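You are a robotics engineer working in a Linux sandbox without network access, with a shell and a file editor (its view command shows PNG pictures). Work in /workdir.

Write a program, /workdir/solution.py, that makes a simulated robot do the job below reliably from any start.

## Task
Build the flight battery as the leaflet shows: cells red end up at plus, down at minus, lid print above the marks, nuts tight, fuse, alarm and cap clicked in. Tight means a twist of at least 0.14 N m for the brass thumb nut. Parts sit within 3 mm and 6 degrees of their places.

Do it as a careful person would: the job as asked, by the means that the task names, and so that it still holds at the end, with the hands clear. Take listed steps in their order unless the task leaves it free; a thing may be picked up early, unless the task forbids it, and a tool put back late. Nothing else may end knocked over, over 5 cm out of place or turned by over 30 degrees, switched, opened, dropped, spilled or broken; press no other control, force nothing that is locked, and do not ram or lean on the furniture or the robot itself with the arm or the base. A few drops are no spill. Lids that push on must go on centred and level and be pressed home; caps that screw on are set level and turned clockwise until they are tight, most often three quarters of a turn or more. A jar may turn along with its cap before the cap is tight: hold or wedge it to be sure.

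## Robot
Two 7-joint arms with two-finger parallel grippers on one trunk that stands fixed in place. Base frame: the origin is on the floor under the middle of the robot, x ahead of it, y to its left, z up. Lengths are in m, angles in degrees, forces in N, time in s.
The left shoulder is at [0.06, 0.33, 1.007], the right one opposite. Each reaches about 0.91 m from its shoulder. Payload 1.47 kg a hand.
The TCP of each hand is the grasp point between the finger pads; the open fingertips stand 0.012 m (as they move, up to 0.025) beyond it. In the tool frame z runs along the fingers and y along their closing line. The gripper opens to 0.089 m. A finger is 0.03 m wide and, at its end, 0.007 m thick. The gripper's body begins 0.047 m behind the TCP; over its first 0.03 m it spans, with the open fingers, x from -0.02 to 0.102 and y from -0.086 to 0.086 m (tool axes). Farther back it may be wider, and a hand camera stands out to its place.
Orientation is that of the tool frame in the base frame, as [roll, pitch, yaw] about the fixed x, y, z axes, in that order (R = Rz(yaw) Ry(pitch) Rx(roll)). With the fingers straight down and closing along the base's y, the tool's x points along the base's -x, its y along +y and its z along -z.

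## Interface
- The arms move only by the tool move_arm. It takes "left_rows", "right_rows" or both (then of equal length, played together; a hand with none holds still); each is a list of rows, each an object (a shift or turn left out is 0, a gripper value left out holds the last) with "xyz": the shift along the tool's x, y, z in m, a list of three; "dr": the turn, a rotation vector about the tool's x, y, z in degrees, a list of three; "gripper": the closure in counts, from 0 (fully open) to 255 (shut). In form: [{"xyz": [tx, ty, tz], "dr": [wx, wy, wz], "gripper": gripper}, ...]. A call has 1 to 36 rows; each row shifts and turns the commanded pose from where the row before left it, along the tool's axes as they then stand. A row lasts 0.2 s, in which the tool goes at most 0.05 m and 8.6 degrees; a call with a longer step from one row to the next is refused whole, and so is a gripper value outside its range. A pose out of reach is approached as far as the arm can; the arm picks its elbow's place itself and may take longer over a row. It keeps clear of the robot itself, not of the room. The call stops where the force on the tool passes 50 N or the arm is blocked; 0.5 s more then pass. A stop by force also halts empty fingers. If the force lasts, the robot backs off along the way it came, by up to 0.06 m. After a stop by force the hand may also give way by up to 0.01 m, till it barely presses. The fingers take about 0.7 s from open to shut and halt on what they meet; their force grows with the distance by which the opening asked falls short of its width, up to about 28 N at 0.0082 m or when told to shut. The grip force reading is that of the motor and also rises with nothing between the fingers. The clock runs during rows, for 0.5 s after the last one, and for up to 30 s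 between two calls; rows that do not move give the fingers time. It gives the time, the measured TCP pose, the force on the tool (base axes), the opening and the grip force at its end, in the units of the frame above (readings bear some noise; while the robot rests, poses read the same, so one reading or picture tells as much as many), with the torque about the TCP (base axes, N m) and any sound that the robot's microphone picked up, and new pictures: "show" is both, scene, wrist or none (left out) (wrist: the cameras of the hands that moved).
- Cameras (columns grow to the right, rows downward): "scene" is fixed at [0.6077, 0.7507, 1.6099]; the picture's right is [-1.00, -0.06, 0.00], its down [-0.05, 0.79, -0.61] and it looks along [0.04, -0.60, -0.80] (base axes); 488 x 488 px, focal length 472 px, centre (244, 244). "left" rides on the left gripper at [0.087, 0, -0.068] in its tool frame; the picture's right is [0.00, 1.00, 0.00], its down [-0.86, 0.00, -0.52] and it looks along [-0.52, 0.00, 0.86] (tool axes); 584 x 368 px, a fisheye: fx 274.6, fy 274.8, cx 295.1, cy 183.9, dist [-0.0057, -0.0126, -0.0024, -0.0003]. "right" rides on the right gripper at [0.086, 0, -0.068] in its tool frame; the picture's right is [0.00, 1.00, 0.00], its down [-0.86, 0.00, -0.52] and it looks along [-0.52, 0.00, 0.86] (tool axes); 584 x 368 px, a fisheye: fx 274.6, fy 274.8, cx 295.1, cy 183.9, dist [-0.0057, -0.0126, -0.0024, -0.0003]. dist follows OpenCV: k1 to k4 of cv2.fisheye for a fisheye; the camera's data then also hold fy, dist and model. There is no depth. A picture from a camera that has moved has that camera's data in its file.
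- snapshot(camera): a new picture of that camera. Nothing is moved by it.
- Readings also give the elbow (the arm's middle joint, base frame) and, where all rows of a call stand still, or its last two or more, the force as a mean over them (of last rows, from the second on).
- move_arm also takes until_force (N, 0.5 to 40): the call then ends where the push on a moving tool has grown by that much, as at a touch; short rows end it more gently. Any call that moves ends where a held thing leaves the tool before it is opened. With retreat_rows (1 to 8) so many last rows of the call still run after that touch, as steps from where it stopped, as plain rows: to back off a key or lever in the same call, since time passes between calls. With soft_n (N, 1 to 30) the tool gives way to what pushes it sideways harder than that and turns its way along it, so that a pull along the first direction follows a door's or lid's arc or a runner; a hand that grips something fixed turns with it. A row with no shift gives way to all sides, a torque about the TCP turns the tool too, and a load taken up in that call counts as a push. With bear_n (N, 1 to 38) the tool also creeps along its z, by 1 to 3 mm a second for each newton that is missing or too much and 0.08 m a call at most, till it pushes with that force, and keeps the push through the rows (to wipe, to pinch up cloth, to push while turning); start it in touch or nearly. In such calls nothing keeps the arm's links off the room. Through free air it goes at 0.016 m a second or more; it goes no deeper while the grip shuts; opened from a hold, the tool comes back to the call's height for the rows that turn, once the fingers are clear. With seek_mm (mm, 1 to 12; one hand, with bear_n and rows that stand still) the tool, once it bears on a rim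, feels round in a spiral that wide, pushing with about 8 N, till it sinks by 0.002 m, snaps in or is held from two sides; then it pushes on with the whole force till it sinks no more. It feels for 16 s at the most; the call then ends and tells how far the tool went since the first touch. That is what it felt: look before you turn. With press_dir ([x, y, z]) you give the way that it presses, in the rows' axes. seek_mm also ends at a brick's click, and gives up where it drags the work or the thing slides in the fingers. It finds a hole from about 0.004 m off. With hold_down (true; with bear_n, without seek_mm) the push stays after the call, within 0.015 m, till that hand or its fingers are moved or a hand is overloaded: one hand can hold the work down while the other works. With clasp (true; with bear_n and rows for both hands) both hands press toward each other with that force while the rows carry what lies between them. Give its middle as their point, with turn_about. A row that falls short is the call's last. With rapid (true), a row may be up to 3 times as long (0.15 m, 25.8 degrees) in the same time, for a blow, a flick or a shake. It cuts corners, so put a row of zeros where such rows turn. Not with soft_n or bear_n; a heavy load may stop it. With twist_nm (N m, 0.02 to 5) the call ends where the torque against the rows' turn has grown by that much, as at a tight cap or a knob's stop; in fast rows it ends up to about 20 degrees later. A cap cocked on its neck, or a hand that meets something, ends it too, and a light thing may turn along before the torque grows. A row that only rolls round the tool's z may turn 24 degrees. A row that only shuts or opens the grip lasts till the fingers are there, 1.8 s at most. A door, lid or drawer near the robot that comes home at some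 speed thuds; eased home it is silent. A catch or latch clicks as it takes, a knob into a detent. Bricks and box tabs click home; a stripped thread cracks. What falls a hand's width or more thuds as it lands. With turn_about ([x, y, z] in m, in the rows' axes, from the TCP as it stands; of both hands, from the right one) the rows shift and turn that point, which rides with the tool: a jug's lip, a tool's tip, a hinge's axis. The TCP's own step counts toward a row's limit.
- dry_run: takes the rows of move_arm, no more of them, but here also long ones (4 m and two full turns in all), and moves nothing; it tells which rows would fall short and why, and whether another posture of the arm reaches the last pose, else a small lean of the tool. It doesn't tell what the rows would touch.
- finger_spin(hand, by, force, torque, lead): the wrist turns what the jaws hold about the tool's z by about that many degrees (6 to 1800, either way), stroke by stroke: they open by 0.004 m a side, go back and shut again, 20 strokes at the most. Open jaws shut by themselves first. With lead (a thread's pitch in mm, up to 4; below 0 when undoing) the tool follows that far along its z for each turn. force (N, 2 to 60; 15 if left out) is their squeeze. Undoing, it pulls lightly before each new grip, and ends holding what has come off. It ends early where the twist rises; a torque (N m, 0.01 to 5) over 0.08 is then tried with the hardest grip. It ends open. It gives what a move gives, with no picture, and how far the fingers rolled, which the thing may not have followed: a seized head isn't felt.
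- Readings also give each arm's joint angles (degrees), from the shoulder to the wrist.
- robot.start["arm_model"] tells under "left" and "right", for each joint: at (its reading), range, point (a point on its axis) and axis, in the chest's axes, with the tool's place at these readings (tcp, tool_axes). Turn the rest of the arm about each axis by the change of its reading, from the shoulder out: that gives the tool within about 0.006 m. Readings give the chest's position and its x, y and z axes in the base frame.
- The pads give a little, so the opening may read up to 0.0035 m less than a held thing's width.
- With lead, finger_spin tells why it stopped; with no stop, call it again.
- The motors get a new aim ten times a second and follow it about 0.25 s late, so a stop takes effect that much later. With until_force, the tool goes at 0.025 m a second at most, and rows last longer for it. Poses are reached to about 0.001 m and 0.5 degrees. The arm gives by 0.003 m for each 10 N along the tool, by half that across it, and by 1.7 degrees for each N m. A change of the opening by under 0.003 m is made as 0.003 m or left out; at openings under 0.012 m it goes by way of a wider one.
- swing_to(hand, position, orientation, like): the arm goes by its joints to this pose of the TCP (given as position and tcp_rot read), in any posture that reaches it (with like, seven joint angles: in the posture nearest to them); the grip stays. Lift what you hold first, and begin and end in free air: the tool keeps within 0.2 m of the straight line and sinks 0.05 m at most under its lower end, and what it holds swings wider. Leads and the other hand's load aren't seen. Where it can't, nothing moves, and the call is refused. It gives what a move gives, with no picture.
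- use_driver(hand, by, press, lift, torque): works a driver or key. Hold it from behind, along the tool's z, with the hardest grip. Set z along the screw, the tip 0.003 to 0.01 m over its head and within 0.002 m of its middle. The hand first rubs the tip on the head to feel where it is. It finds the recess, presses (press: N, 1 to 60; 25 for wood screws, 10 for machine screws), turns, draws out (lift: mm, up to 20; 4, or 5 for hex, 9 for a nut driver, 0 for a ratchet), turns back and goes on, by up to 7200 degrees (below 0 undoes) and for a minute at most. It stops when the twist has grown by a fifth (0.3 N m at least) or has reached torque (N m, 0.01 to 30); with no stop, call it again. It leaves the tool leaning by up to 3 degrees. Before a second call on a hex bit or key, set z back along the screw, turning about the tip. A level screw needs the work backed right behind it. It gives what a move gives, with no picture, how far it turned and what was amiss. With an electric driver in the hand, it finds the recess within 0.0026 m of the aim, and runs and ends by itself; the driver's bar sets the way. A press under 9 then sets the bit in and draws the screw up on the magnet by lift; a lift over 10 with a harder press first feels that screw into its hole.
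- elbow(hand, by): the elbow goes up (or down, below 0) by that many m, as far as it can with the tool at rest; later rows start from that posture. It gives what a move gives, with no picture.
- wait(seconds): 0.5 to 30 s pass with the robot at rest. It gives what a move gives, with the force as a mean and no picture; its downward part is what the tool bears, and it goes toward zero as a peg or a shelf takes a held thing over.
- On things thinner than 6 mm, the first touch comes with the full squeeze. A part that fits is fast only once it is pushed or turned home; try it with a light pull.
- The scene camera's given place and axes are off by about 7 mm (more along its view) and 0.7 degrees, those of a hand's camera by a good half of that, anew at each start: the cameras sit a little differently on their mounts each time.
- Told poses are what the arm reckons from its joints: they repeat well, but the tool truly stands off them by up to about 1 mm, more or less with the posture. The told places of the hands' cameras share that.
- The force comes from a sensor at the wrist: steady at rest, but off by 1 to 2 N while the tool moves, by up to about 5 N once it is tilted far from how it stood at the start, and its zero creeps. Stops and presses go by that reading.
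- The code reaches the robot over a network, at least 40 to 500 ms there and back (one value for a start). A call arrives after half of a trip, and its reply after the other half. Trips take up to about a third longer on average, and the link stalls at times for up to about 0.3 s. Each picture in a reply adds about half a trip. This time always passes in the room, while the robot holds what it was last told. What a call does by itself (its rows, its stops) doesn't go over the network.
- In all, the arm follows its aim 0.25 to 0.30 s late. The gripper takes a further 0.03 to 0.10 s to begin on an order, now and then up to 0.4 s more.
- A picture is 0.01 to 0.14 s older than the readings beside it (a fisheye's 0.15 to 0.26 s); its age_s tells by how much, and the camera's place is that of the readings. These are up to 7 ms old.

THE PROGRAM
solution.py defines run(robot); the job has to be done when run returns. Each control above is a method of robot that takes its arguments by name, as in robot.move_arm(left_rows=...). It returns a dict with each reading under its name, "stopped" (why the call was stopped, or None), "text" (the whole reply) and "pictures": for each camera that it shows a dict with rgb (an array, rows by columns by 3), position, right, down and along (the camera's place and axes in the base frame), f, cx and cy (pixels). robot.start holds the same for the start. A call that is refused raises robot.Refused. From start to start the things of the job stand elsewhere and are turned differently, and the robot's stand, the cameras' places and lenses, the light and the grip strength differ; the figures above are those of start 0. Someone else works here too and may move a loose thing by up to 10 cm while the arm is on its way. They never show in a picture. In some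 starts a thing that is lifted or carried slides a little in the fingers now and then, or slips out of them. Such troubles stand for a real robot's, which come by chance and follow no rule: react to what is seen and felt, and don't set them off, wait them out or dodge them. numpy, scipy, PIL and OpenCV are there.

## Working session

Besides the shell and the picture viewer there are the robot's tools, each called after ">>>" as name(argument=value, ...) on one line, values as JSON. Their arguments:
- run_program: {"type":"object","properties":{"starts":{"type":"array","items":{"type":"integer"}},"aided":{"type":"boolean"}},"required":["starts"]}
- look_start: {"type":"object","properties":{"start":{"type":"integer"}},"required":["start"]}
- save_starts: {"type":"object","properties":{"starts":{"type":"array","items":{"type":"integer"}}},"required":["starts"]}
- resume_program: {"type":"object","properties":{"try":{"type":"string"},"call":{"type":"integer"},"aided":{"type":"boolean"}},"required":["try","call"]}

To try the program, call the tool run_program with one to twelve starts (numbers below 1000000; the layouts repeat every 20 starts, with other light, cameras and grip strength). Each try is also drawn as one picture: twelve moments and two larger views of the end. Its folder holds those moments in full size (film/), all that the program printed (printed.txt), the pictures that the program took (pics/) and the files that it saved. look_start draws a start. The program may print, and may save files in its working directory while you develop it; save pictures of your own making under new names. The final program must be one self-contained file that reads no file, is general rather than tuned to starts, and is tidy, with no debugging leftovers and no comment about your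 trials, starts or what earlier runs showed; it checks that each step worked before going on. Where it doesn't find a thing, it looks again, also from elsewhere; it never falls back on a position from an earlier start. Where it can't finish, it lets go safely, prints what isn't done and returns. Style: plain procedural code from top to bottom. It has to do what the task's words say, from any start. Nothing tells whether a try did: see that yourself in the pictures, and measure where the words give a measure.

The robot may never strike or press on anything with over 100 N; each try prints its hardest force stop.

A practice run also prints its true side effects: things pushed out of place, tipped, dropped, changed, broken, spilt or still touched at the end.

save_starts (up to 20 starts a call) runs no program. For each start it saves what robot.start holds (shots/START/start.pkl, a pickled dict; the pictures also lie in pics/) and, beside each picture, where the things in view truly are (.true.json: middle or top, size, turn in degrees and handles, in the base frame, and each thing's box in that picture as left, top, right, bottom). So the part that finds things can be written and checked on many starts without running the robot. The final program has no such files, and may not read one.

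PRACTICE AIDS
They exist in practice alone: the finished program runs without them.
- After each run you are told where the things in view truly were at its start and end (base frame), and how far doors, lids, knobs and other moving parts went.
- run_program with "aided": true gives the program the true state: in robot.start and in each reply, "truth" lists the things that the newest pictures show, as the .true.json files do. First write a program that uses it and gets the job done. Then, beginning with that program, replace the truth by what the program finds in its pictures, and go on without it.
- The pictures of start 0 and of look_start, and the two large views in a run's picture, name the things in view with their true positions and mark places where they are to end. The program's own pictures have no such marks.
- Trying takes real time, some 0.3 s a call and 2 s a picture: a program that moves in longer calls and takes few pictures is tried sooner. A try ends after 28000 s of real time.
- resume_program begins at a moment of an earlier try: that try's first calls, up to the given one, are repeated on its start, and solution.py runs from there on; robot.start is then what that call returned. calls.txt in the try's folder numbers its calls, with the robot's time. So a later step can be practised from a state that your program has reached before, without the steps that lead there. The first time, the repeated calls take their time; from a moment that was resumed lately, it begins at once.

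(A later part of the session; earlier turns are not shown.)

```bash
cd /workdir/dev; cat src/e_grasps.py
```

```text
# ---------------------------------------------------------------- choosing grips

def pinch(spot, axis, width, depth, cost=0.0, fitting=True):
    """A place where the pads may bear on a part, and how far up the pads it should lie."""
    return {"spot": np.array(spot) * MM, "axis": axis, "width": width * MM, "depth": depth * MM,
            "cost": cost, "fitting": fitting}


PINCHES = {
    "base": [*[pinch((x, 0, 14), Y, 42, 5) for x in (-33, 33)], *[pinch((x, 0, 46), Y, 42, 7, 2) for x in (-87, 87)]],
    "rack": [pinch((0, -45, 14), axis, 31.2, 3) for axis in (X, Y)],
    "cell": [pinch((0, 0, z), Y, 21, 7) for z in (8, 62)],
    "grid": [pinch((0, 0, 6), Y, 28, 4), *[pinch((x, 0, 19), X, 22, 5, 2, False) for x in (-88, 88)]],
    "link": [pinch((0, 0, 11.5), Y, 5.6, 4), pinch((0, 0, 10), X, 18, 3.5, 1), pinch((0, 0, 0.6), X, 42, 4, 3, False)],
    "panel": [pinch((x, 0, 83), Y, 3, 6, abs(x) / 20) for x in (0, -42, 42)],
    "lid": [pinch((0, 0, 7), Y, 42, 5), pinch((SOCKETS["alarm"], 0, 17), X, 24, 2.2, 3, False)],
    "nut": [pinch((0, 0, 10), Y, 20, 5)],
    "fuse": [pinch((0, 0, 13), X, 29, 4, 0.3), pinch((0, 0, 13), Y, 8, 6), pinch((0, 0, 6.2), Z, 27.6, 3, 2, False)],
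    "alarm": [pinch((0, 0, 13), X, 23.6, 5, 0.3), pinch((0, 0, 13), Y, 13.6, 6), pinch((0, 0, 7.6), Z, 27.6, 4, 2, False)],
    "cap": [pinch((0, 0, 10), X, 18.6, 4, 0.3), pinch((0, 0, 10), Y, 10, 6), pinch((0, 0, 4.5), Z, 23, 3.5, 2, False)],
}
# These lift a long part however it lies, and leave room for the other hand to take it.
PASSING_PINCHES = {
    "grid": [*[pinch((x, 0, 18), Y, 28, 5) for x in (-88, 88)], *[pinch((x, 0, 5), Y, 28, 4) for x in (-60, 60)],
             *[pinch((x, y, 5), Z, 10, 5) for x, y in product((-68, -45, 45, 68), (-10, 10))]],
    "lid": [*[pinch((x, 0, 6), Y, 42, 4) for x in (-75, -45, 45, 75)],
            *[pinch((x, y, 6), Z, 12, 5) for x, y in product((-70, -45, 45, 70), (-16, 16))]],
    "panel": [pinch((0, 0, 44.5), Z, 89, 0.3),
              *[pinch((x, 0, z), Y, 3, 5) for x in (-73, 73) for z in (6, 44.5, 83)]],
}
# Where on the pad a pinch may lie: mm across it, the share of the pinch's depth, and a cost.
PAD_PLACES = [*[(across, share, abs(across + 1) / 12 + 1.5 * (1 - share))
                for across in (-11.5, -7, 0, 5, 9) for share in (1, 0.6)],
              (-13.5, 0.6, 2), (11, 0.6, 2), (-14.5, 0.35, 2.8), (12, 0.35, 2.8)]


@lru_cache(maxsize=None)
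def grips_of(kind, passing=False):
    """All the tool's poses in a part's frame that put a pinch between the pads."""
    grips = []
    choices = (PASSING_PINCHES[kind], range(0, 360, 15), PAD_PLACES[:10]) if passing else (
        PINCHES[kind], range(0, 360, 6), PAD_PLACES)
    for hold, angle, (across, share, cost), sign in product(*choices, (1, -1)):
        along = turn(hold["axis"], angle) @ (Y if hold["axis"] is Z else -Z)
        rotation = np.c_[np.cross(sign * hold["axis"], along), sign * hold["axis"], along]
        position = hold["spot"] + rotation @ (-across * MM, 0, share * hold["depth"] - tip_at(hold["width"]))
        pose = frame(position, rotation)
        if gap(hand_shape(round(hold["width"] / MM) + 1), pose, shape_of(kind)["skin"], MM) > 0:
            fitting = hold["fitting"] and (kind != "nut" or angle == across == 0)
            grips.append({**hold, "kind": kind, "pose": pose, "cost": hold["cost"] + cost, "fitting": fitting})
    return grips


def symmetries(kind):
    """The turns that leave a part as it is."""
    step = {"cell": 15, "nut": 15, "base": 360, "lid": 360, "rack": 360}.get(kind, 180)
    return np.array([frame(rotation=turn(Z, angle)) for angle in range(0, 360, step)])


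def pick_variants(thing):
    """The poses that a thing might as well have."""
    pose, kind = thing["pose"], thing["kind"]
    if kind in ("cell", "nut"):
        pose = pose @ frame(rotation=turn(Z, np.degrees(np.arctan2(pose[2, 1], pose[2, 0])) if abs(pose[2, 2]) < 0.98
                                          else -np.degrees(np.arctan2(pose[1, 0], pose[0, 0])) * pose[2, 2]))
    elif kind == "panel" and pose[2, 2] < 0:
        pose = flipped(thing["shape"], pose, X, 180)
    return pose @ symmetries(kind)


def effort(hand, poses, width, approach=0.07 * Z):
    """A first cost for tool poses, from their lean and reach, also at the start of the approach to them.
    It is endless where a corner would be in the table."""
    tip = tip_at(width) / MM
    corners = np.array([(-15.5, 0, tip), (12.2, 0, tip), (15, 0, tip - 1.2), (118, 0, -56), (-63, 0, -78)]) * MM
    usable = ((poses[..., 2, :3] @ corners.T).min(-1) + poses[..., 2, 3] > TABLE) & (poses[..., 2, 2] < 0.05)
    costs, poses = np.full(usable.shape, np.inf), poses[usable]
    lean = np.degrees(np.arccos(np.clip(-poses[:, 2, 2], -1, 1)))
    reach = np.maximum(stretch(hand, poses), stretch(hand, frame(approach) @ poses))
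    costs[usable] = np.where(reach < 0.988, (lean / 40) ** 1.5 + 20 * np.maximum(reach - 0.94, 0), np.inf)
    return costs


def way_out(pose):
    """The direction nearest to straight up in which open fingers leave what is between them."""
    return unit(Z - pose[2, 1] * pose[:3, 1] - abs(pose[2, 1]) * pose[:3, 2])


def hand_room(width, pose, cloud, rises=(0,)):
    shape = hand_shape(round(width / MM))
    room = height_of(shape, pose)
    for rise in rises:
        if room > 0:
            room = min(room, gap(shape, shifted(pose, rise * way_out(pose)), cloud, 4 * MM))
    return room


def best_stand(hand, grip, poses, parts, cloud, costs, limit, approach=0.05 * Z):
    """The cheapest of the tool poses that the hand reaches, from the approach on, with room to open: its cost,
    index and opening. Each pose has the part's pose that goes with it."""
    best, skin = (limit, None, None), shape_of(grip["kind"])["skin"]
    order = np.argsort(costs)[:np.count_nonzero(costs < limit)][:120]
    order = order[height_of(hand_shape(round(grip["width"] / MM)), poses[order]) > 0.7 * MM] if len(order) else order
    for k in order[:12]:
        if costs[k] >= best[0] or hand_room(grip["width"], poses[k], cloud) < 0.5 * MM:
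            continue
        with_part = np.r_[cloud, carry(parts[k], skin)]
        plays = np.array([2.5, 5, 8, 11]) * MM
        rooms = np.array([hand_room(grip["width"] + 2 * play, poses[k], with_part, (0, 0.008, 0.02, 0.04)) for play in plays])
        rooms = np.minimum(rooms[:-1], 3 * MM) * np.where(rooms[1:] > 0.5 * MM, 1, 0.5)
        room, play = max(zip(rooms, plays), key=lambda pair: pair[0] + 0.1 * pair[1])
        cost = costs[k] + 0.4 * (3 - room / MM)
        angles = posture(hand, poses[k]) if room > 0.5 * MM and cost < best[0] else None
        if (angles is not None and cost + strain(angles) < best[0] and arm_gap(hand, angles, cloud) > 0.01
                and (above := posture(hand, shifted(poses[k], approach))) is not None and np.abs(above - angles).max() < 90):
            best = cost + strain(angles), k, grip["width"] + 2 * play
    return best


def is_alike(one, other):
    twist = twist_between(one["pose"], other["pose"])
    return one["kind"] == other["kind"] and np.linalg.norm(twist[:3]) < 0.02 and np.linalg.norm(twist[3:]) < 20 * DEGREE


def disfavour(hand, grip):
    return sum(1.5 for old in shunned if old["hand"] == hand and is_alike(old["grip"], grip))


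def plan_transfer(thing, goals, goal_costs, way_in=None, riders=()):
    """The best hand and grip to take a thing, with its riders, and set it at one of the goals, or None. A part
    that is to be fitted there has a way in, and needs a grip that is good for that."""
    starts = pick_variants(thing)
    fitting, approach = way_in is not None, 0.07 * Z if way_in is None else way_in
    cosines = (np.einsum("sij,gij->sg", starts[:, :3, :3], goals[:, :3, :3]) - 1) / 2
    turning = np.maximum(np.arccos(np.clip(cosines, -1, 1)) / DEGREE - 35, 0) / 90
    cloud, staying, options = cloud_of(all_but(thing)), cloud_of(all_but(thing, *riders)), []
    for hand, grip in product(HANDS, grips_of(thing["kind"])):
        picks = effort(hand, starts @ grip["pose"], grip["width"]) + grip["cost"]
        if picks.min() < np.inf and (grip["fitting"] or not fitting):
            picks += disfavour(hand, grip)
            places = effort(hand, goals @ grip["pose"], grip["width"], approach) + goal_costs
            least = (turning + places).min(1)
            options.append(((picks + least).min(), hand, grip, picks, places, least))
    best, plan = 40, None
    for bound, hand, grip, picks, places, least in sorted(options, key=lambda option: option[0]):
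        if bound > best - 0.4:
            break
        taking = partial(best_stand, hand, grip, starts @ grip["pose"], [thing["pose"]] * len(starts), cloud)
        cost, start, _ = taking(picks + least, best)
        if start is None:
            continue
        cost, goal, release = best_stand(hand, grip, goals @ grip["pose"], goals, staying,
                                         places + turning[start], best - cost + least[start], approach)
        if goal is None:
            continue
        cost, start, opening = taking(picks + cost + turning[:, goal] - turning[start, goal], best)
        if start is not None:
            best, plan = cost, {"hand": hand, "grip": grip, "opening": opening, "release": release, "cost": cost,
                                "pick": inverse(thing["pose"]) @ starts[start] @ grip["pose"], "goal": goals[goal]}
    return plan


def resting_places(thing, rotations, spots, margin, others):
    """For each rotation and spot, the pose in which a thing rests there on the bare table or a bare board,
    and the room that it has, where that is over the margin."""
    shape, boards = thing["shape"], [other for other in others if other["kind"] in BOARDS]
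    holders = cloud_of(boards)
    cloud = np.r_[cloud_of(other for other in others if other["kind"] not in BOARDS),
                  holders[holders[:, 2] > TABLE + 11 * MM]]
    for rotation, spot in product(rotations, spots):
        pose = frame((*spot, TABLE), rotation) @ frame(-shape["middle"])
        corners = carry(pose, shape["corners"])
        level = TABLE if corners[:, 0].min() > FRONT and np.abs(corners[:, 1]).max() < 0.56 else np.nan
        for board in boards:
            plate = board["shape"]["blocks"][0]
            beyond = (np.abs(carry(inverse(board["pose"]), corners)[:, :2]) - plate["half"][:2]).max(1)
            level += 2 * plate["half"][2] if beyond.max() < -5 * MM else 0 if beyond.min() > 8 * MM else np.nan
        pose = shifted(pose, (level - corners[:, 2].min()) * Z)
        if np.isfinite(level) and (room := gap(shape, pose, cloud, 0.07)) > margin:
            yield pose, room


def staging_goals(thing, pose, up):
    """Ways to let go of a thing so that it comes to rest as in this pose, turned any way, with their costs.
    A side that should be up and is not had best point at the robot: a leaning hand can take it from there.
    A plug does not stay upright."""
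    shape, goals, costs = thing["shape"], [], []
    middle = frame(carry(pose, shape["middle"]))
    turns = np.array([middle @ frame(rotation=turn(Z, yaw)) @ inverse(middle)
                      for yaw in range(0, 360, 20 if is_small(thing) else 180)])
    lean = {"link": 30, "nut": 12, "cell": 5}.get(thing["kind"], 0) * (pose[2, :3] @ up > 0.9)
    for axis, angle in [(X, 0), *product((X, Y), (-lean / 2, lean / 2, -lean, lean) if lean else ())]:
        leaning = flipped(shape, pose, axis, angle)
        upright_cost = 20 if thing["kind"] in SOCKETS else 1.5 * abs(angle) / max(lean, 1)
        for drop in (0, 3, 6) if pose[2, :3] @ up > 0.9 else (0, 3, 6, 10):
            poses = turns @ shifted(leaning, (drop * MM - height_of(shape, leaning)) * Z)
            ups = poses[:, :3, :3] @ up
            goals += list(poses)
            costs += list(np.where(ups[:, 2] > 0.9, upright_cost, 10 + 6 * (ups[:, 0] > -0.7)) + drop / 4)
    return goals, np.array(costs)


def staging_choices(thing, up, target, keep_off=0.0):
    """Goals for a thing with the wanted side up, or else on its side, at a few free places in front of the robot,
    and their costs. Places with room beside the target are best."""
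    long, goals, costs = not is_small(thing), [], []
    spots = [spot for spot in product(np.arange(0.55, 0.75, 0.03), np.arange(-0.54, 0.55, 0.03))
             if np.linalg.norm(spot - target[:2]) > keep_off]
    side = X if thing["kind"] in ("cell", "nut") else Y
    stays_up = long or (thing["pose"][2, :3] @ up > 0.8 and thing["kind"] not in SOCKETS)

    def price(pose, room):
        crosses = over_pack(np.linspace(thing["pose"], pose, 20)[:, :3, 3]).any()
        return (3 * abs(pose[1, 3] - target[1]) + 5 * abs(pose[0, 3] - 0.57) + 25 * (0.07 - room)
                + 3 * (apart(pose, thing["pose"]) < 0.05) + crosses)

    for rest in [up] if stays_up else [up, side, -side]:
        rotations = [turn(Z, yaw) @ turn_onto(rest, Z) for yaw in ((50, 70, 90, 110, 130) if long else (0,))]
        places, kept = resting_places(thing, rotations, spots, 0.012 if long else 0.025, all_but(thing)), []
        for pose, room in sorted(places, key=lambda place: price(*place)):
            if len(kept) < (14 if long else 5) and all(apart(pose, other) > (0.06 if long else 0.13) for other in kept):
                kept.append(pose)
                more_goals, more_costs = staging_goals(thing, pose, up)
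                goals, costs = goals + more_goals, np.r_[costs, more_costs + price(pose, room)]
    require(goals, f"there is no room to set the {thing['kind']} down")
    return np.array(goals), costs


def plan_staging(thing, up, goals, way_in):
    """A plan to set a part down, or None, and whether the part can be fitted from there or stood up."""
    stages, costs = staging_choices(thing, up, goals[0][:3, 3])
    before, tried = thing["pose"], []
    upright = (stages[:, 2, :3] @ up > 0.9) & (thing["kind"] not in SOCKETS)
    while len(tried) < 6 and (plan := plan_transfer(thing, stages, costs)):
        thing["pose"] = settled(thing["shape"], plan["goal"])
        sequel = plan_transfer(thing, goals, np.zeros(len(goals)), way_in) or (
            thing["pose"][2, :3] @ up < 0.9 and upright.any() and plan_transfer(thing, stages[upright], costs[upright]))
        thing["pose"] = before
        if sequel:
            return plan, True
        tried.append(plan)
        costs = np.where([sameness(thing["kind"], stage, plan["goal"]) < 0.03 for stage in stages], np.inf, costs)
    return tried[0] if tried else None, False


def plans_at(hand, thing, grips, poses, approach):
    """Ways for a hand to hold a thing in one of these poses: four at most for each pinch, either way round."""
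    cloud, plans = cloud_of(all_but(thing)), []
    costs = [effort(hand, poses @ grip["pose"], grip["width"], approach) + grip["cost"] for grip in grips]
    for k in np.argsort([cost.min() for cost in costs]):
        grip = grips[k]
        rivals = [plan["grip"] for plan in plans
                  if plan["grip"]["spot"] is grip["spot"] and plan["grip"]["pose"][:3, 1] @ grip["pose"][:3, 1] > 0]
        if len(rivals) < 4 and not any(is_alike(rival, grip) for rival in rivals):
            cost, best, opening = best_stand(hand, grip, poses @ grip["pose"], poses, cloud, costs[k], 9, approach)
            if best is not None:
                plans.append({"hand": hand, "grip": grip, "goal": poses[best], "opening": opening, "release": opening,
                              "cost": cost + disfavour(hand, grip)})
    return plans


def meeting_for(thing, plans):
    """A pose in the air in which two hands can hold a thing as their plans say, or None."""
    one, other = (plan["grip"]["pose"] for plan in plans)
    shapes = [hand_shape(round(plan["opening"] / MM)) for plan in plans]
    for back, ahead in ((0.04, 0), (0.02, 0), (0, 0), (0, 0.02), (0, 0.04)):
        if gap(shapes[0], one @ frame(-back * Z), carry(other @ frame(-ahead * Z), shapes[1]["skin"])) < 5 * MM:
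            return None
    poses = np.array([frame(spot, turn(Z, yaw) @ turn(X, roll)) @ frame(-thing["shape"]["middle"])
                      for spot in product((0.55, 0.62, 0.69), (-0.25, -0.15, 0, 0.15, 0.25), (0.92, 0.98))
                      for yaw, roll in product(range(0, 360, 30), range(0, 360, 15))])
    costs = 3 * over_pack(poses[:, :3, 3]) + 10 * (poses[:, 2, 3] - TABLE)
    for plan in plans:
        stands = poses @ plan["grip"]["pose"]
        costs += effort(plan["hand"], stands, plan["opening"]) + 6 * side_of(plan["hand"]) * stands[:, 1, 2]
    cloud, found = cloud_of(all_but(thing)), []
    for k in np.argsort(costs)[:min(np.isfinite(costs).sum(), 80)]:
        stands = [poses[k] @ plan["grip"]["pose"] for plan in plans]
        arms = [(plan["hand"], posture(plan["hand"], stand)) for plan, stand in zip(plans, stands)]
        if all(angles is not None and min(gap(shape, stand, cloud), height_of(shape, stand)) > 0.03
               for (_, angles), shape, stand in zip(arms, shapes, stands)):
            if arm_gap(*arms[0], np.r_[cloud, arm_skin(*arms[1])]) > 0.02 and arm_gap(*arms[1], cloud) > 0.02:
                found.append((costs[k] + sum(strain(angles) for _, angles in arms), k))
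    return poses[min(found)[1]] if found else None


def plan_handover(thing, goals, way_in):
    """Plans for one hand to lift a long part and for the other to fit it, and the pose in which it changes
    hands. None if there are none."""
    kind, pairs = thing["kind"], []
    for hand in HANDS:
        pairs += product(plans_at(hand, thing, grips_of(kind, True), pick_variants(thing), 0.07 * Z),
                         plans_at(OTHER[hand], thing, [grip for grip in grips_of(kind) if grip["fitting"]], goals, way_in))
    for first, second in sorted(pairs, key=lambda pair: pair[0]["cost"] + pair[1]["cost"]):
        if (meeting := meeting_for(thing, (first, second))) is not None:
            return ({**first, "pick": inverse(thing["pose"]) @ first["goal"] @ first["grip"]["pose"]},
                    {**second, "pick": second["grip"]["pose"]}, meeting)
    return None
```

```bash
cd /workdir/dev; cat src/f_handling.py
```

```text
# ---------------------------------------------------------------- taking stock

STOCK = {"tray": 1, "rack": 1, "base": 1, "lid": 1, "panel": 2, "cell": 6, "grid": 1,
         "fuse": 1, "cap": 1, "link": 3, "nut": 2, "alarm": 1}
OPEN = 0.0888
HELD_DOUBT = spread((1.5, 0.25, 1.5), (0.5, 3, 0.7))  # in the tool's axes: a held thing slides and turns along the pads
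PACK_DOUBT = spread((2, 2, 0.7), (0.1, 0.1, 1))
VIEW_DOUBTS = [spread(0.15, 0.05), spread(1.5, 0.3)]  # of the working hand's camera and of the other one


def of_kind(kind):
    return [thing for thing in things if thing["kind"] == kind]


def from_above(hand, x, y, height, heading=0):
    """The tool pose whose camera looks straight down on a place on the hand's own side."""
    return aimed(pointing(-heading * side_of(hand), 31), np.array([x, y * side_of(hand), TABLE]), height)


def calibrate_camera(robot, hand):
    for x, y in ((0.55, 0.55), (0.75, 0.55), (0.55, 0.2), (0.65, 0.4)):
        if travel(robot, hand, from_above(hand, x, y, 0.35)):
            views = []
            for width in (0.012, 0.044, OPEN):
                set_opening(robot, hand, width)
                views += pictures(robot, hand)
            if calibrate(hand, views):
                return True
    return False


def look_over_table(robot, aside):
    views = []
    for hand in (hand for hand in HANDS if hand not in holding):
        park(robot, OTHER[hand])
        set_opening(robot, hand, OPEN)
        for x, y, heading in ((0.6, 0.42, 0), (0.82, 0.38, 0), (0.79, 0.12, 15), (0.58, 0.12, 15)):
            if any(travel(robot, hand, from_above(hand, x - aside, y + aside, height, heading)) for height in (0.29, 0.34)):
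                views += pictures(robot, hand)
        park(robot, hand)
    return views


def is_there(group, views, doubt, least=0.55):
    """Whether the pictures show a group of things about where it should be; it is measured on the way."""
    before = [thing["pose"] for thing in group]
    views = views_of(views, middle_of(group[0]), group[0]["shape"]["radius"])
    (good, count), = measure([group], views, [doubt], [spread(1, 0.3)] * len(views),
                             NARROW_REACHES if is_small(group[0]) else WIDE_REACHES)
    there = good > least * (count + 10)
    for thing, pose in zip(group, before):
        thing["pose"] = thing["pose"] if there else pose
    return there


def host_of(place):
    return next(thing for thing in of_kind(place["host"]) if "fitted" in thing)


def place_pack(pose):
    """Puts the base level on the table at a pose, and all fitted parts on their seats."""
    base, = of_kind("base")
    base["pose"] = frame((*pose[:2, 3], TABLE), turn_onto(pose[:3, 2], Z) @ pose[:3, :3])
    for kind in ("grid", "lid", None):
        for thing in things:
            if thing.get("fitted") and kind in (thing["kind"], None):
                thing["pose"] = host_of(thing["fitted"])["pose"] @ thing["fitted"]["pose"]


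def pack_with(host=None):
    """The fitted parts that show where the pack is, with this one or else the top one first."""
    place_pack(of_kind("base")[0]["pose"])
    parts = [thing for kind in ("lid", "grid", "base") for thing in of_kind(kind) if "fitted" in thing]
    return sorted(parts, key=lambda thing: thing is not host)


def find_pack(views):
    """Finds the pack as far as it is built, after it may have been pushed aside."""
    if is_there(pack_with(), views, PACK_DOUBT):
        return
    parts, before = pack_parts(), of_kind("base")[0]["pose"]
    kind = f"pack of {len(parts)}"
    BLOCKS[kind] = [{**block, "mid": carry(inverse(before) @ part["pose"], block["mid"])}
                    for part in sorted(parts, key=lambda part: list(BLOCKS).index(part["kind"]))
                    for block in part["shape"]["blocks"]]
    things[:] = all_but(*parts)
    expect(views, things)
    found = search(kind, views, before[:3, 3], 0.2)
    things.extend(parts)
    pose = require(found, "the pack is not to be seen")["pose"]
    place_pack(pose @ frame(rotation=turn(Z, 180 * (pose[:3, 0] @ before[:3, 0] < 0))))


def find_leaflet(views):
    """Adds the leaflet, which leans at the back of the table, to what the hands keep off."""
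    if not of_kind("leaflet") and (foot := white_border(views, 0.424)) is not None:
        things.append(new_thing("leaflet", foot @ frame(rotation=turn(Y, 30))))


def take_stock(robot, aside):
    """Looks over the whole table, and finds all that is not where it was or has not been found yet."""
    views = look_over_table(robot, aside)
    find_leaflet(views)
    things[:] = [thing for thing in things if "fitted" in thing or thing["kind"] == "leaflet"
                 or is_there([thing], views, PACK_DOUBT if stands_level(thing["kind"]) else spread(1, 1))]
    if pack_parts():
        find_pack(views)
    expect(views, things)
    for kind, count in STOCK.items():
        side = {"tray": -1, "rack": 1}.get(kind, 0)
        while len(of_kind(kind)) < count and (thing := search(kind, views, np.array([0.7, 0.35 * side]), 0.33 if side else 1)):
            things.append(thing)
            for view in views:
                paint(view, thing)
    boards = [thing for thing in things if thing["kind"] in BOARDS]
    measure([[board] for board in boards], views, [spread((8, 8, 0.3), (0.2, 0.2, 4))] * len(boards), reaches=(6, 4, 3, 2))
    for thing in boards + all_but(*boards, *pack_parts(), *of_kind("leaflet")):
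        ground(thing)


def close_views(robot, thing, count):
    """Pictures of a thing from nearby and from different sides."""
    spot, views = middle_of(thing), []
    marks = carry(thing["pose"], thing["shape"]["skin"])
    marks = marks[marks[:, 2] > spot[2]]
    marks = marks[::max(len(marks) // 30, 1)]

    def wish(sights):
        earlier = [unit(view["camera"][:3, 3] - spot) for view in views]
        edge_on = np.maximum(0.45 - np.abs(sights @ thing["pose"][:3, 1]), 0) * (thing["kind"] == "panel")
        return (4 * np.abs(sights[:, 2] - 0.7) + 12 * edge_on
                + sum(4 * np.maximum(sights @ sight - 0.4, 0) for sight in earlier))

    for hand in sorted(HANDS, key=lambda hand: np.linalg.norm(shoulder(hand) - spot)):
        if len(views) < count and hand not in holding:
            park(robot, OTHER[hand])
            set_opening(robot, hand, OPEN)
            while len(views) < count and take_viewpoint(robot, hand, viewpoints(
                    hand, spot, 0.135 + 0.45 * thing["shape"]["radius"], wish, marks, all_but(thing))):
                views += pictures(robot, hand)
    return views


def ground(thing):
    """Takes a thing that seems to be nearly at rest on the table or a board to be quite so. One that has
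    nothing to lean on may seem further off."""
    shape, pose = thing["shape"], thing["pose"]
    flat = settled(shape, pose)
    tilt, sink = angle_between(flat[2, :3], pose[2, :3]) * DEGREE, carry(flat, shape["middle"])[2] - middle_of(thing)[2]
    props = cloud_of(all_but(thing))
    alone = gap(shape, pose, props[props[:, 2] > carry(pose, shape["corners"])[:, 2].min() + 4 * MM]) > 4 * MM
    standing_plate = thing["kind"] == "panel" and abs(flat[2, 1]) < 0.9
    if max(tilt / (5 * DEGREE), tilt * shape["radius"] / (3 * MM), abs(sink) / (3 * MM)) < (2 if alone else 1):
        thing["pose"] = shifted(pose, sink * Z) if standing_plate else flat
    else:
        thing["pose"] = shifted(pose, np.clip(-height_of(shape, pose), 0, 2 * MM) * Z)


def inspect(robot, thing):
    """Finds a loose thing's pose from nearby, also if it has been shifted. Gives the pictures."""
    kind = thing["kind"]
    for _ in range(3):
        views, spot = close_views(robot, thing, 2 if kind in ("cell", "panel") else 3), middle_of(thing)
        require(views, f"no camera gets near the {kind}")
        things[:] = all_but(thing)
        expect(views, things)
        found = thing_near(kind, views, spot, [thing["pose"]])
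        if found["match"] < 0.4 or found["fit"] < 0.55:
            found = require(search(kind, views, spot, 0.14, [found]), f"the {kind} is not where it was")
        thing["pose"] = found["pose"]
        things.append(thing)
        ground(thing)
        if np.linalg.norm(middle_of(thing) - spot) < 0.03:
            return views
    raise Setback(f"the {kind} does not stay put")


# ---------------------------------------------------------------- taking and setting down

def feel_way(robot, hand, goal, force=5):
    """Moves to a pose, slowly at the end, until it is there or something is felt. Gives the distance left."""
    way = goal[:3, 3] - tool(hand)[:3, 3]
    if np.linalg.norm(way) < 9 * MM or not move(robot, hand, shifted(goal, -6 * MM * unit(way)), pace=3 * MM,
                                                until_force=force):
        move(robot, hand, goal, pace=1 * MM, until_force=force)
    return (goal[:3, 3] - tool(hand)[:3, 3]) @ unit(way)


def commanded(hand):
    return aims.get(hand, tool(hand))


def rise(robot, hand, height):
    """Draws open fingers up and off what is between them."""
    pose = commanded(hand)
    move(robot, hand, shifted(pose, height * way_out(pose)), pace=0.01)


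def tilt_in(robot, hand, stand):
    """Gets the fingers round a plate that is as wide as they open: one goes down beside it and pushes it square,
    then the other is rolled down and pressed past its far edge."""
    tip = frame((0, OPEN / 2, tip_at(OPEN)))

    def rolled(aside, depth, angle):
        return stand @ tip @ frame((0, aside * MM, depth), turn(X, angle)) @ inverse(tip)

    move(robot, hand, rolled(4, -0.02, 5), pace=0.01)
    depth = 2 * MM - feel_way(robot, hand, rolled(4, 2 * MM, 5), 2.5)
    move(robot, hand, *[rolled(-3 - k / 4, depth, 5 - k) for k in range(6)], pace=MM)
    move(robot, hand, rolled(-9, depth + 3 * MM, 0), rolled(-9, depth, 0), pace=0.5 * MM, until_force=20)


def hover(robot, hand, stand, opening):
    """Brings the hand to just over a stand, wide open if there is room for that. Gives whether it got there."""
    for width, height in product((OPEN, opening), (0.05, 0.08)):
        pose = shifted(stand, height * way_out(stand))
        if hand_room(width, pose, obstacles(hand)) > 3 * MM:
            set_opening(robot, hand, width)
            if travel(robot, hand, pose):
                return True
    return False


def grasp(robot, thing, plan, views):
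    """Takes hold of a thing as planned, after a last look from just above it. Gives the upward force that the
    empty hand read there."""
    hand, grip, kind = plan["hand"], plan["grip"], thing["kind"]
    shunned.append(plan)
    sounds.clear()
    park(robot, OTHER[hand])
    require(hover(robot, hand, thing["pose"] @ plan["pick"], plan["opening"]), f"there is no clear way to the {kind}")
    last, expected = pictures(robot, hand), thing["pose"]
    (good, count), = measure([[thing]], last, [spread(2, 2)], reaches=NARROW_REACHES if is_small(thing) else WIDE_REACHES)
    thing["pose"] = expected
    require(good >= 0.45 * count, f"the {kind} is not where it was")
    measure([[thing]], last + views, [spread(3, 4)], [spread(0.15, 0.05)] + [spread(0.8, 0.3)] * len(views))
    ground(thing)
    stand = thing["pose"] @ plan["pick"]
    set_opening(robot, hand, plan["opening"])
    move(robot, hand, shifted(stand, 0.04 * way_out(stand)))
    unloaded = readings[hand + "_contact_force"][2]
    if grip["width"] > OPEN:
        tilt_in(robot, hand, stand)
    left = 0 if grip["width"] > OPEN else feel_way(robot, hand, stand)
    if left < 2.5 * MM:
        if left > 0.7 * MM:
            rise(robot, hand, 0.7 * MM)
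        set_opening(robot, hand, squeeze_of(grip))
    width = readings[hand + "_gripper_width"]
    if left >= 2.5 * MM or not max(squeeze_of(grip) + 1.5 * MM, grip["width"] - 4 * MM) < width < grip["width"] + 5 * MM:
        let_go(robot, hand, plan["opening"])
        raise Setback(f"the fingers did not close on the {kind}")
    off = twist_between(tool(hand), stand)[:3] * (1, 0, 1)
    holding[hand] = {"thing": thing, "grip": grip, "pose": frame(off) @ inverse(grip["pose"])}
    return unloaded


def pick(robot, thing, plan, views):
    """Takes a thing and lifts it. One that is too heavy for what it is has its holder in tow, and is put back."""
    hand, unloaded = plan["hand"], grasp(robot, thing, plan, views)
    thing["origin"], stand = tool(hand) @ holding[hand]["pose"], commanded(hand)
    if (move(robot, hand, shifted(stand, 0.016 * Z), pace=4 * MM)
            or thing["kind"] != "base" and readings[hand + "_contact_force"][2] < unloaded - 3
            or move(robot, hand, raised(hand, commanded(hand), 0.025), pace=0.01)):
        move(robot, hand, stand, pace=3 * MM)
        let_go(robot, hand, plan["opening"])
        raise Setback(f"the {thing['kind']} is stuck")


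def let_go(robot, hand, opening):
    holding.pop(hand, None)
    set_opening(robot, hand, opening)
    rise(robot, hand, 0.045)


def tool_for(hand, goal):
    """The tool pose that has the held thing at a goal."""
    return goal @ inverse(holding[hand]["pose"])


def follow_slide(hand, views):
    """Finds by its colours how the held thing has slid and turned between the pads."""
    thing, pads = holding[hand]["thing"], tool(hand) @ frame(0.015 * Z)
    expect(views, all_but(thing))
    score, steps = scorer(thing["shape"], views, middle_of(thing)), np.arange(-3, 4)
    for shift, angle in ((4 * MM, 12 * DEGREE), (2 * MM, 4 * DEGREE), (1 * MM, 1.5 * DEGREE)):
        slides = twisted(np.array([(x * shift, 0, z * shift, 0, a * angle, 0) for x, z, a in product(steps, repeat=3)]))
        poses = pads @ slides @ inverse(pads) @ thing["pose"]
        thing["pose"] = poses[score(poses)[0].argmax()]


def centred(pose, grip):
    """The nearest pose in the tool frame that has the grip's pinch square and midway between the pads."""
    axis = pose[:3, :3] @ grip["axis"]
    rotation = turn_onto(axis, np.sign(axis[1]) * Y) @ pose[:3, :3]
    return frame(carry(pose, grip["spot"]) * (1, 0, 1) - rotation @ grip["spot"], rotation)


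def measure_held(hand, views, others=(), doubts=()):
    """Measures the held thing in the fingers, and other groups with it. Gives the share of each that fits."""
    thing, results = holding[hand]["thing"], []
    thing["pose"] = tool(hand) @ centred(holding[hand]["pose"], holding[hand]["grip"])
    before = [other["pose"] for other in things]
    for slid in (False, True):
        if slid:
            set_poses(before)
            follow_slide(hand, views)
        fits = measure([[thing], *others], views, [HELD_DOUBT, *doubts], VIEW_DOUBTS[:len(views)], WIDE_REACHES,
                       [tool(hand)[:3, :3]] + [np.eye(3)] * len(others))
        results.append((fits[:, 0] / (fits[:, 1] + 5), [other["pose"] for other in things]))
        if results[0][0][0] > 0.72 and apart(thing["pose"], tool(hand) @ holding[hand]["pose"]) < 2 * MM:
            break
    shares, poses = max(results, key=lambda result: result[0][0])
    set_poses(poses if shares[0] > 0.3 else before)
    holding[hand]["pose"] = inverse(tool(hand)) @ thing["pose"]
    return shares


def set_poses(poses):
    for thing, pose in zip(things, poses):
        thing["pose"] = pose


def set_down(robot, hand, goal, release):
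    """Carries the held thing to a goal on the table and leaves it there."""
    require(any(travel(robot, hand, shifted(tool_for(hand, goal), height * Z)) for height in (0.04, 0.08)),
            "there is no clear way to set a part down")
    measure_held(hand, pictures(robot, hand))
    stand = tool_for(hand, goal)
    stand = shifted(stand, max(MM - height_of(hand_shape(round(release / MM)), stand), -0.5 * MM) * Z)
    move(robot, hand, shifted(stand, 0.035 * Z))
    feel_way(robot, hand, stand, 4)
    let_go(robot, hand, release)


def transfer(robot, thing, views, plan):
    """Takes a thing and sets it down as planned."""
    pick(robot, thing, require(plan, f"no grip on the {thing['kind']} is within reach"), views)
    set_down(robot, plan["hand"], plan["goal"], plan["release"])
    shunned.pop()


def hand_over(robot, thing, views, first, second, meeting):
    """Lifts a thing with one hand and passes it to the other."""
    hand = first["hand"]
    pick(robot, thing, first, views)
    require(travel(robot, hand, tool_for(hand, meeting)), f"there is no clear way to pass the {thing['kind']} on")
    measure_held(hand, pictures(robot, hand))
    grasp(robot, thing, second, [])
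    let_go(robot, hand, first["opening"])
    park(robot, hand)


def free_shift(thing, cloud, cost_of):
    """The cheapest shift over the table on which a thing meets nothing."""
    margin = min(gap(thing["shape"], thing["pose"], cloud), 0.01) - MM
    shifts = [x * X + y * Y for x, y in product(np.arange(-17, 18) * 8 * MM, repeat=2)
              if x > min(FRONT + 0.03 - middle_of(thing)[0], -MM)]
    return next(shift for shift in sorted(shifts, key=cost_of) if all(
        gap(thing["shape"], shifted(thing["pose"], share * shift), cloud) > margin for share in np.arange(8, 0, -1) / 8))


def slide(robot, thing, riders, cost_of, angle=0):
    """Takes hold of a thing and slides it, with what it bears, by the cheapest shift that is free, and turns it
    by an angle. Gives whether it could."""
    shift = free_shift(thing, cloud_of(all_but(thing, *riders)), cost_of)
    goal = shifted(flipped(thing["shape"], thing["pose"], Z, angle), shift)
    change = goal @ inverse(thing["pose"])
    plan = (shift.any() or angle) and plan_transfer(thing, goal[None], np.zeros(1), riders=riders)
    if plan:
        grasp(robot, thing, plan, [])
        hand, before = plan["hand"], thing["pose"]
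        move(robot, hand, change @ commanded(hand), pace=5 * MM, until_force=15)
        for rider in riders:
            rider["pose"] = thing["pose"] @ inverse(before) @ rider["pose"]
        let_go(robot, hand, plan["release"])
    return bool(plan)


def make_room(robot, thing):
    """Slides the pack away from a part that has fallen beside it. Gives whether it did."""
    (base,), skin = of_kind("base"), cloud_of([thing])

    def cost_of(shift):
        pose = shifted(base["pose"], shift)
        astray = np.maximum(np.abs(pose[:2, 3] - (0.6, 0)) - (0.055, 0.1), 0).sum()
        return 0.3 * np.linalg.norm(shift) + 5 * astray - gap(base["shape"], pose, skin, 0.1)

    beside = gap(base["shape"], base["pose"], skin, 0.1) < 0.06 and skin[:, 2].min() < TABLE + 0.012
    return beside and slide(robot, base, [part for part in pack_parts() if part is not base], cost_of)


def beyond_reach(spot):
    """How much too far out a place lies for an upright hand."""
    return max(min(np.linalg.norm((spot - shoulder(hand))[:2]) for hand in HANDS) - 0.68, 0)


def fingertip_on(spot, rotation):
    """The pose in which the shut fingers touch a spot with their lowest part."""
    corners = np.array(list(product((-15, 15), (-7, 7), [tip_at(0) / MM - 1]))) * MM
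    weights = np.exp(-(corners @ rotation[2]) / (2 * MM))
    return frame(spot, rotation) @ frame(-weights @ corners / weights.sum())


def drag(robot, thing):
    """Draws a fallen part with shut fingertips to where a hand has more room to take it."""
    cloud, spot = cloud_of(all_but(thing)), middle_of(thing)
    tall, low = cloud[cloud[:, 2] > TABLE + 0.03][::5, :2], cloud[cloud[:, 2] > spot[2]][::5]
    shift = free_shift(thing, cloud, lambda shift: (
        abs(np.linalg.norm(shift) - 0.03) + 5 * (beyond_reach(spot + shift) + max(0.57 - spot[0] - shift[0], 0))
        - 4 * min(np.linalg.norm(tall - (spot + shift)[:2], axis=1).min(), 0.12)
        - 4 * gap(thing["shape"], shifted(thing["pose"], shift), low, 0.025)))
    require(shift.any(), f"there is no room to draw the {thing['kind']} along")
    top = spot + (0.2 - cast(thing["shape"]["blocks"], carry(inverse(thing["pose"]), spot + 0.2 * Z),
                             -thing["pose"][2:3, :3])[0].clip(0, 0.2)) * Z
    stands = np.array([fingertip_on(top, pointing(heading, lean, roll)) for heading, lean, roll in
                       product(range(-180, 180, 20), (5, 20, 35, 50, 65), range(-180, 180, 30))])
    options = [(cost, hand, stand) for hand in HANDS
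               for cost, stand in zip(effort(hand, frame(2 * MM * Z) @ stands, 0, shift + 0.04 * Z), stands) if cost < np.inf]
    for _, hand, stand in sorted(options, key=lambda option: option[0]):
        if all(gap(hand_shape(0), shifted(stand, share * shift), cloud) > 2 * MM for share in (0, 0.5, 1)):
            park(robot, OTHER[hand])
            if readings[hand + "_gripper_width"] > 2 * MM:
                set_opening(robot, hand, 0)
            if travel(robot, hand, shifted(stand, 0.04 * Z)):
                move(robot, hand, shifted(stand, 0.012 * Z), pace=0.01)
                move(robot, hand, shifted(stand, -8 * MM * Z), pace=1.5 * MM, until_force=3)
                move(robot, hand, shifted(tool(hand), shift), pace=4 * MM, bear_n=5, press_dir=(-tool(hand)[2, :3]).tolist())
                thing["pose"] = shifted(thing["pose"], shift)
                return rise(robot, hand, 0.04)
    raise Setback(f"no hand gets at the {thing['kind']}")


def put_away(robot, hand):
    """Lifts the held thing clear and sets it down on a free place. A long part may go back where it was."""
    thing, grip, cloud = holding[hand]["thing"], holding[hand]["grip"], obstacles(hand)
    stands = [shifted(commanded(hand), height * Z) for height in (0, 0.03, 0.06, 0.09, 0.12)]
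    move(robot, hand, next((stand for stand in stands if room_at(hand, stand, cloud) > 0.015), stands[-1]), pace=5 * MM)
    park(robot, OTHER[hand])
    measure_held(hand, pictures(robot, hand))
    goals, costs = staging_choices(thing, thing.get("up", Z), middle_of(thing))
    if not is_small(thing) and "origin" in thing:
        as_it_lay, more_costs = staging_choices(thing, settled(thing["shape"], thing["origin"])[2, :3], middle_of(thing))
        goals = np.r_[goals, as_it_lay, [thing["origin"]]]
        costs = np.r_[costs, more_costs + 10, 0 if thing["kind"] == "panel" else 10]
    stands = tool_for(hand, goals)
    _, best, release = best_stand(hand, grip, stands, goals, cloud_of(all_but(thing)),
                                  costs + effort(hand, stands, grip["width"]), 40)
    require(best is not None, f"the {thing['kind']} cannot be set down")
    set_down(robot, hand, goals[best], release)
```

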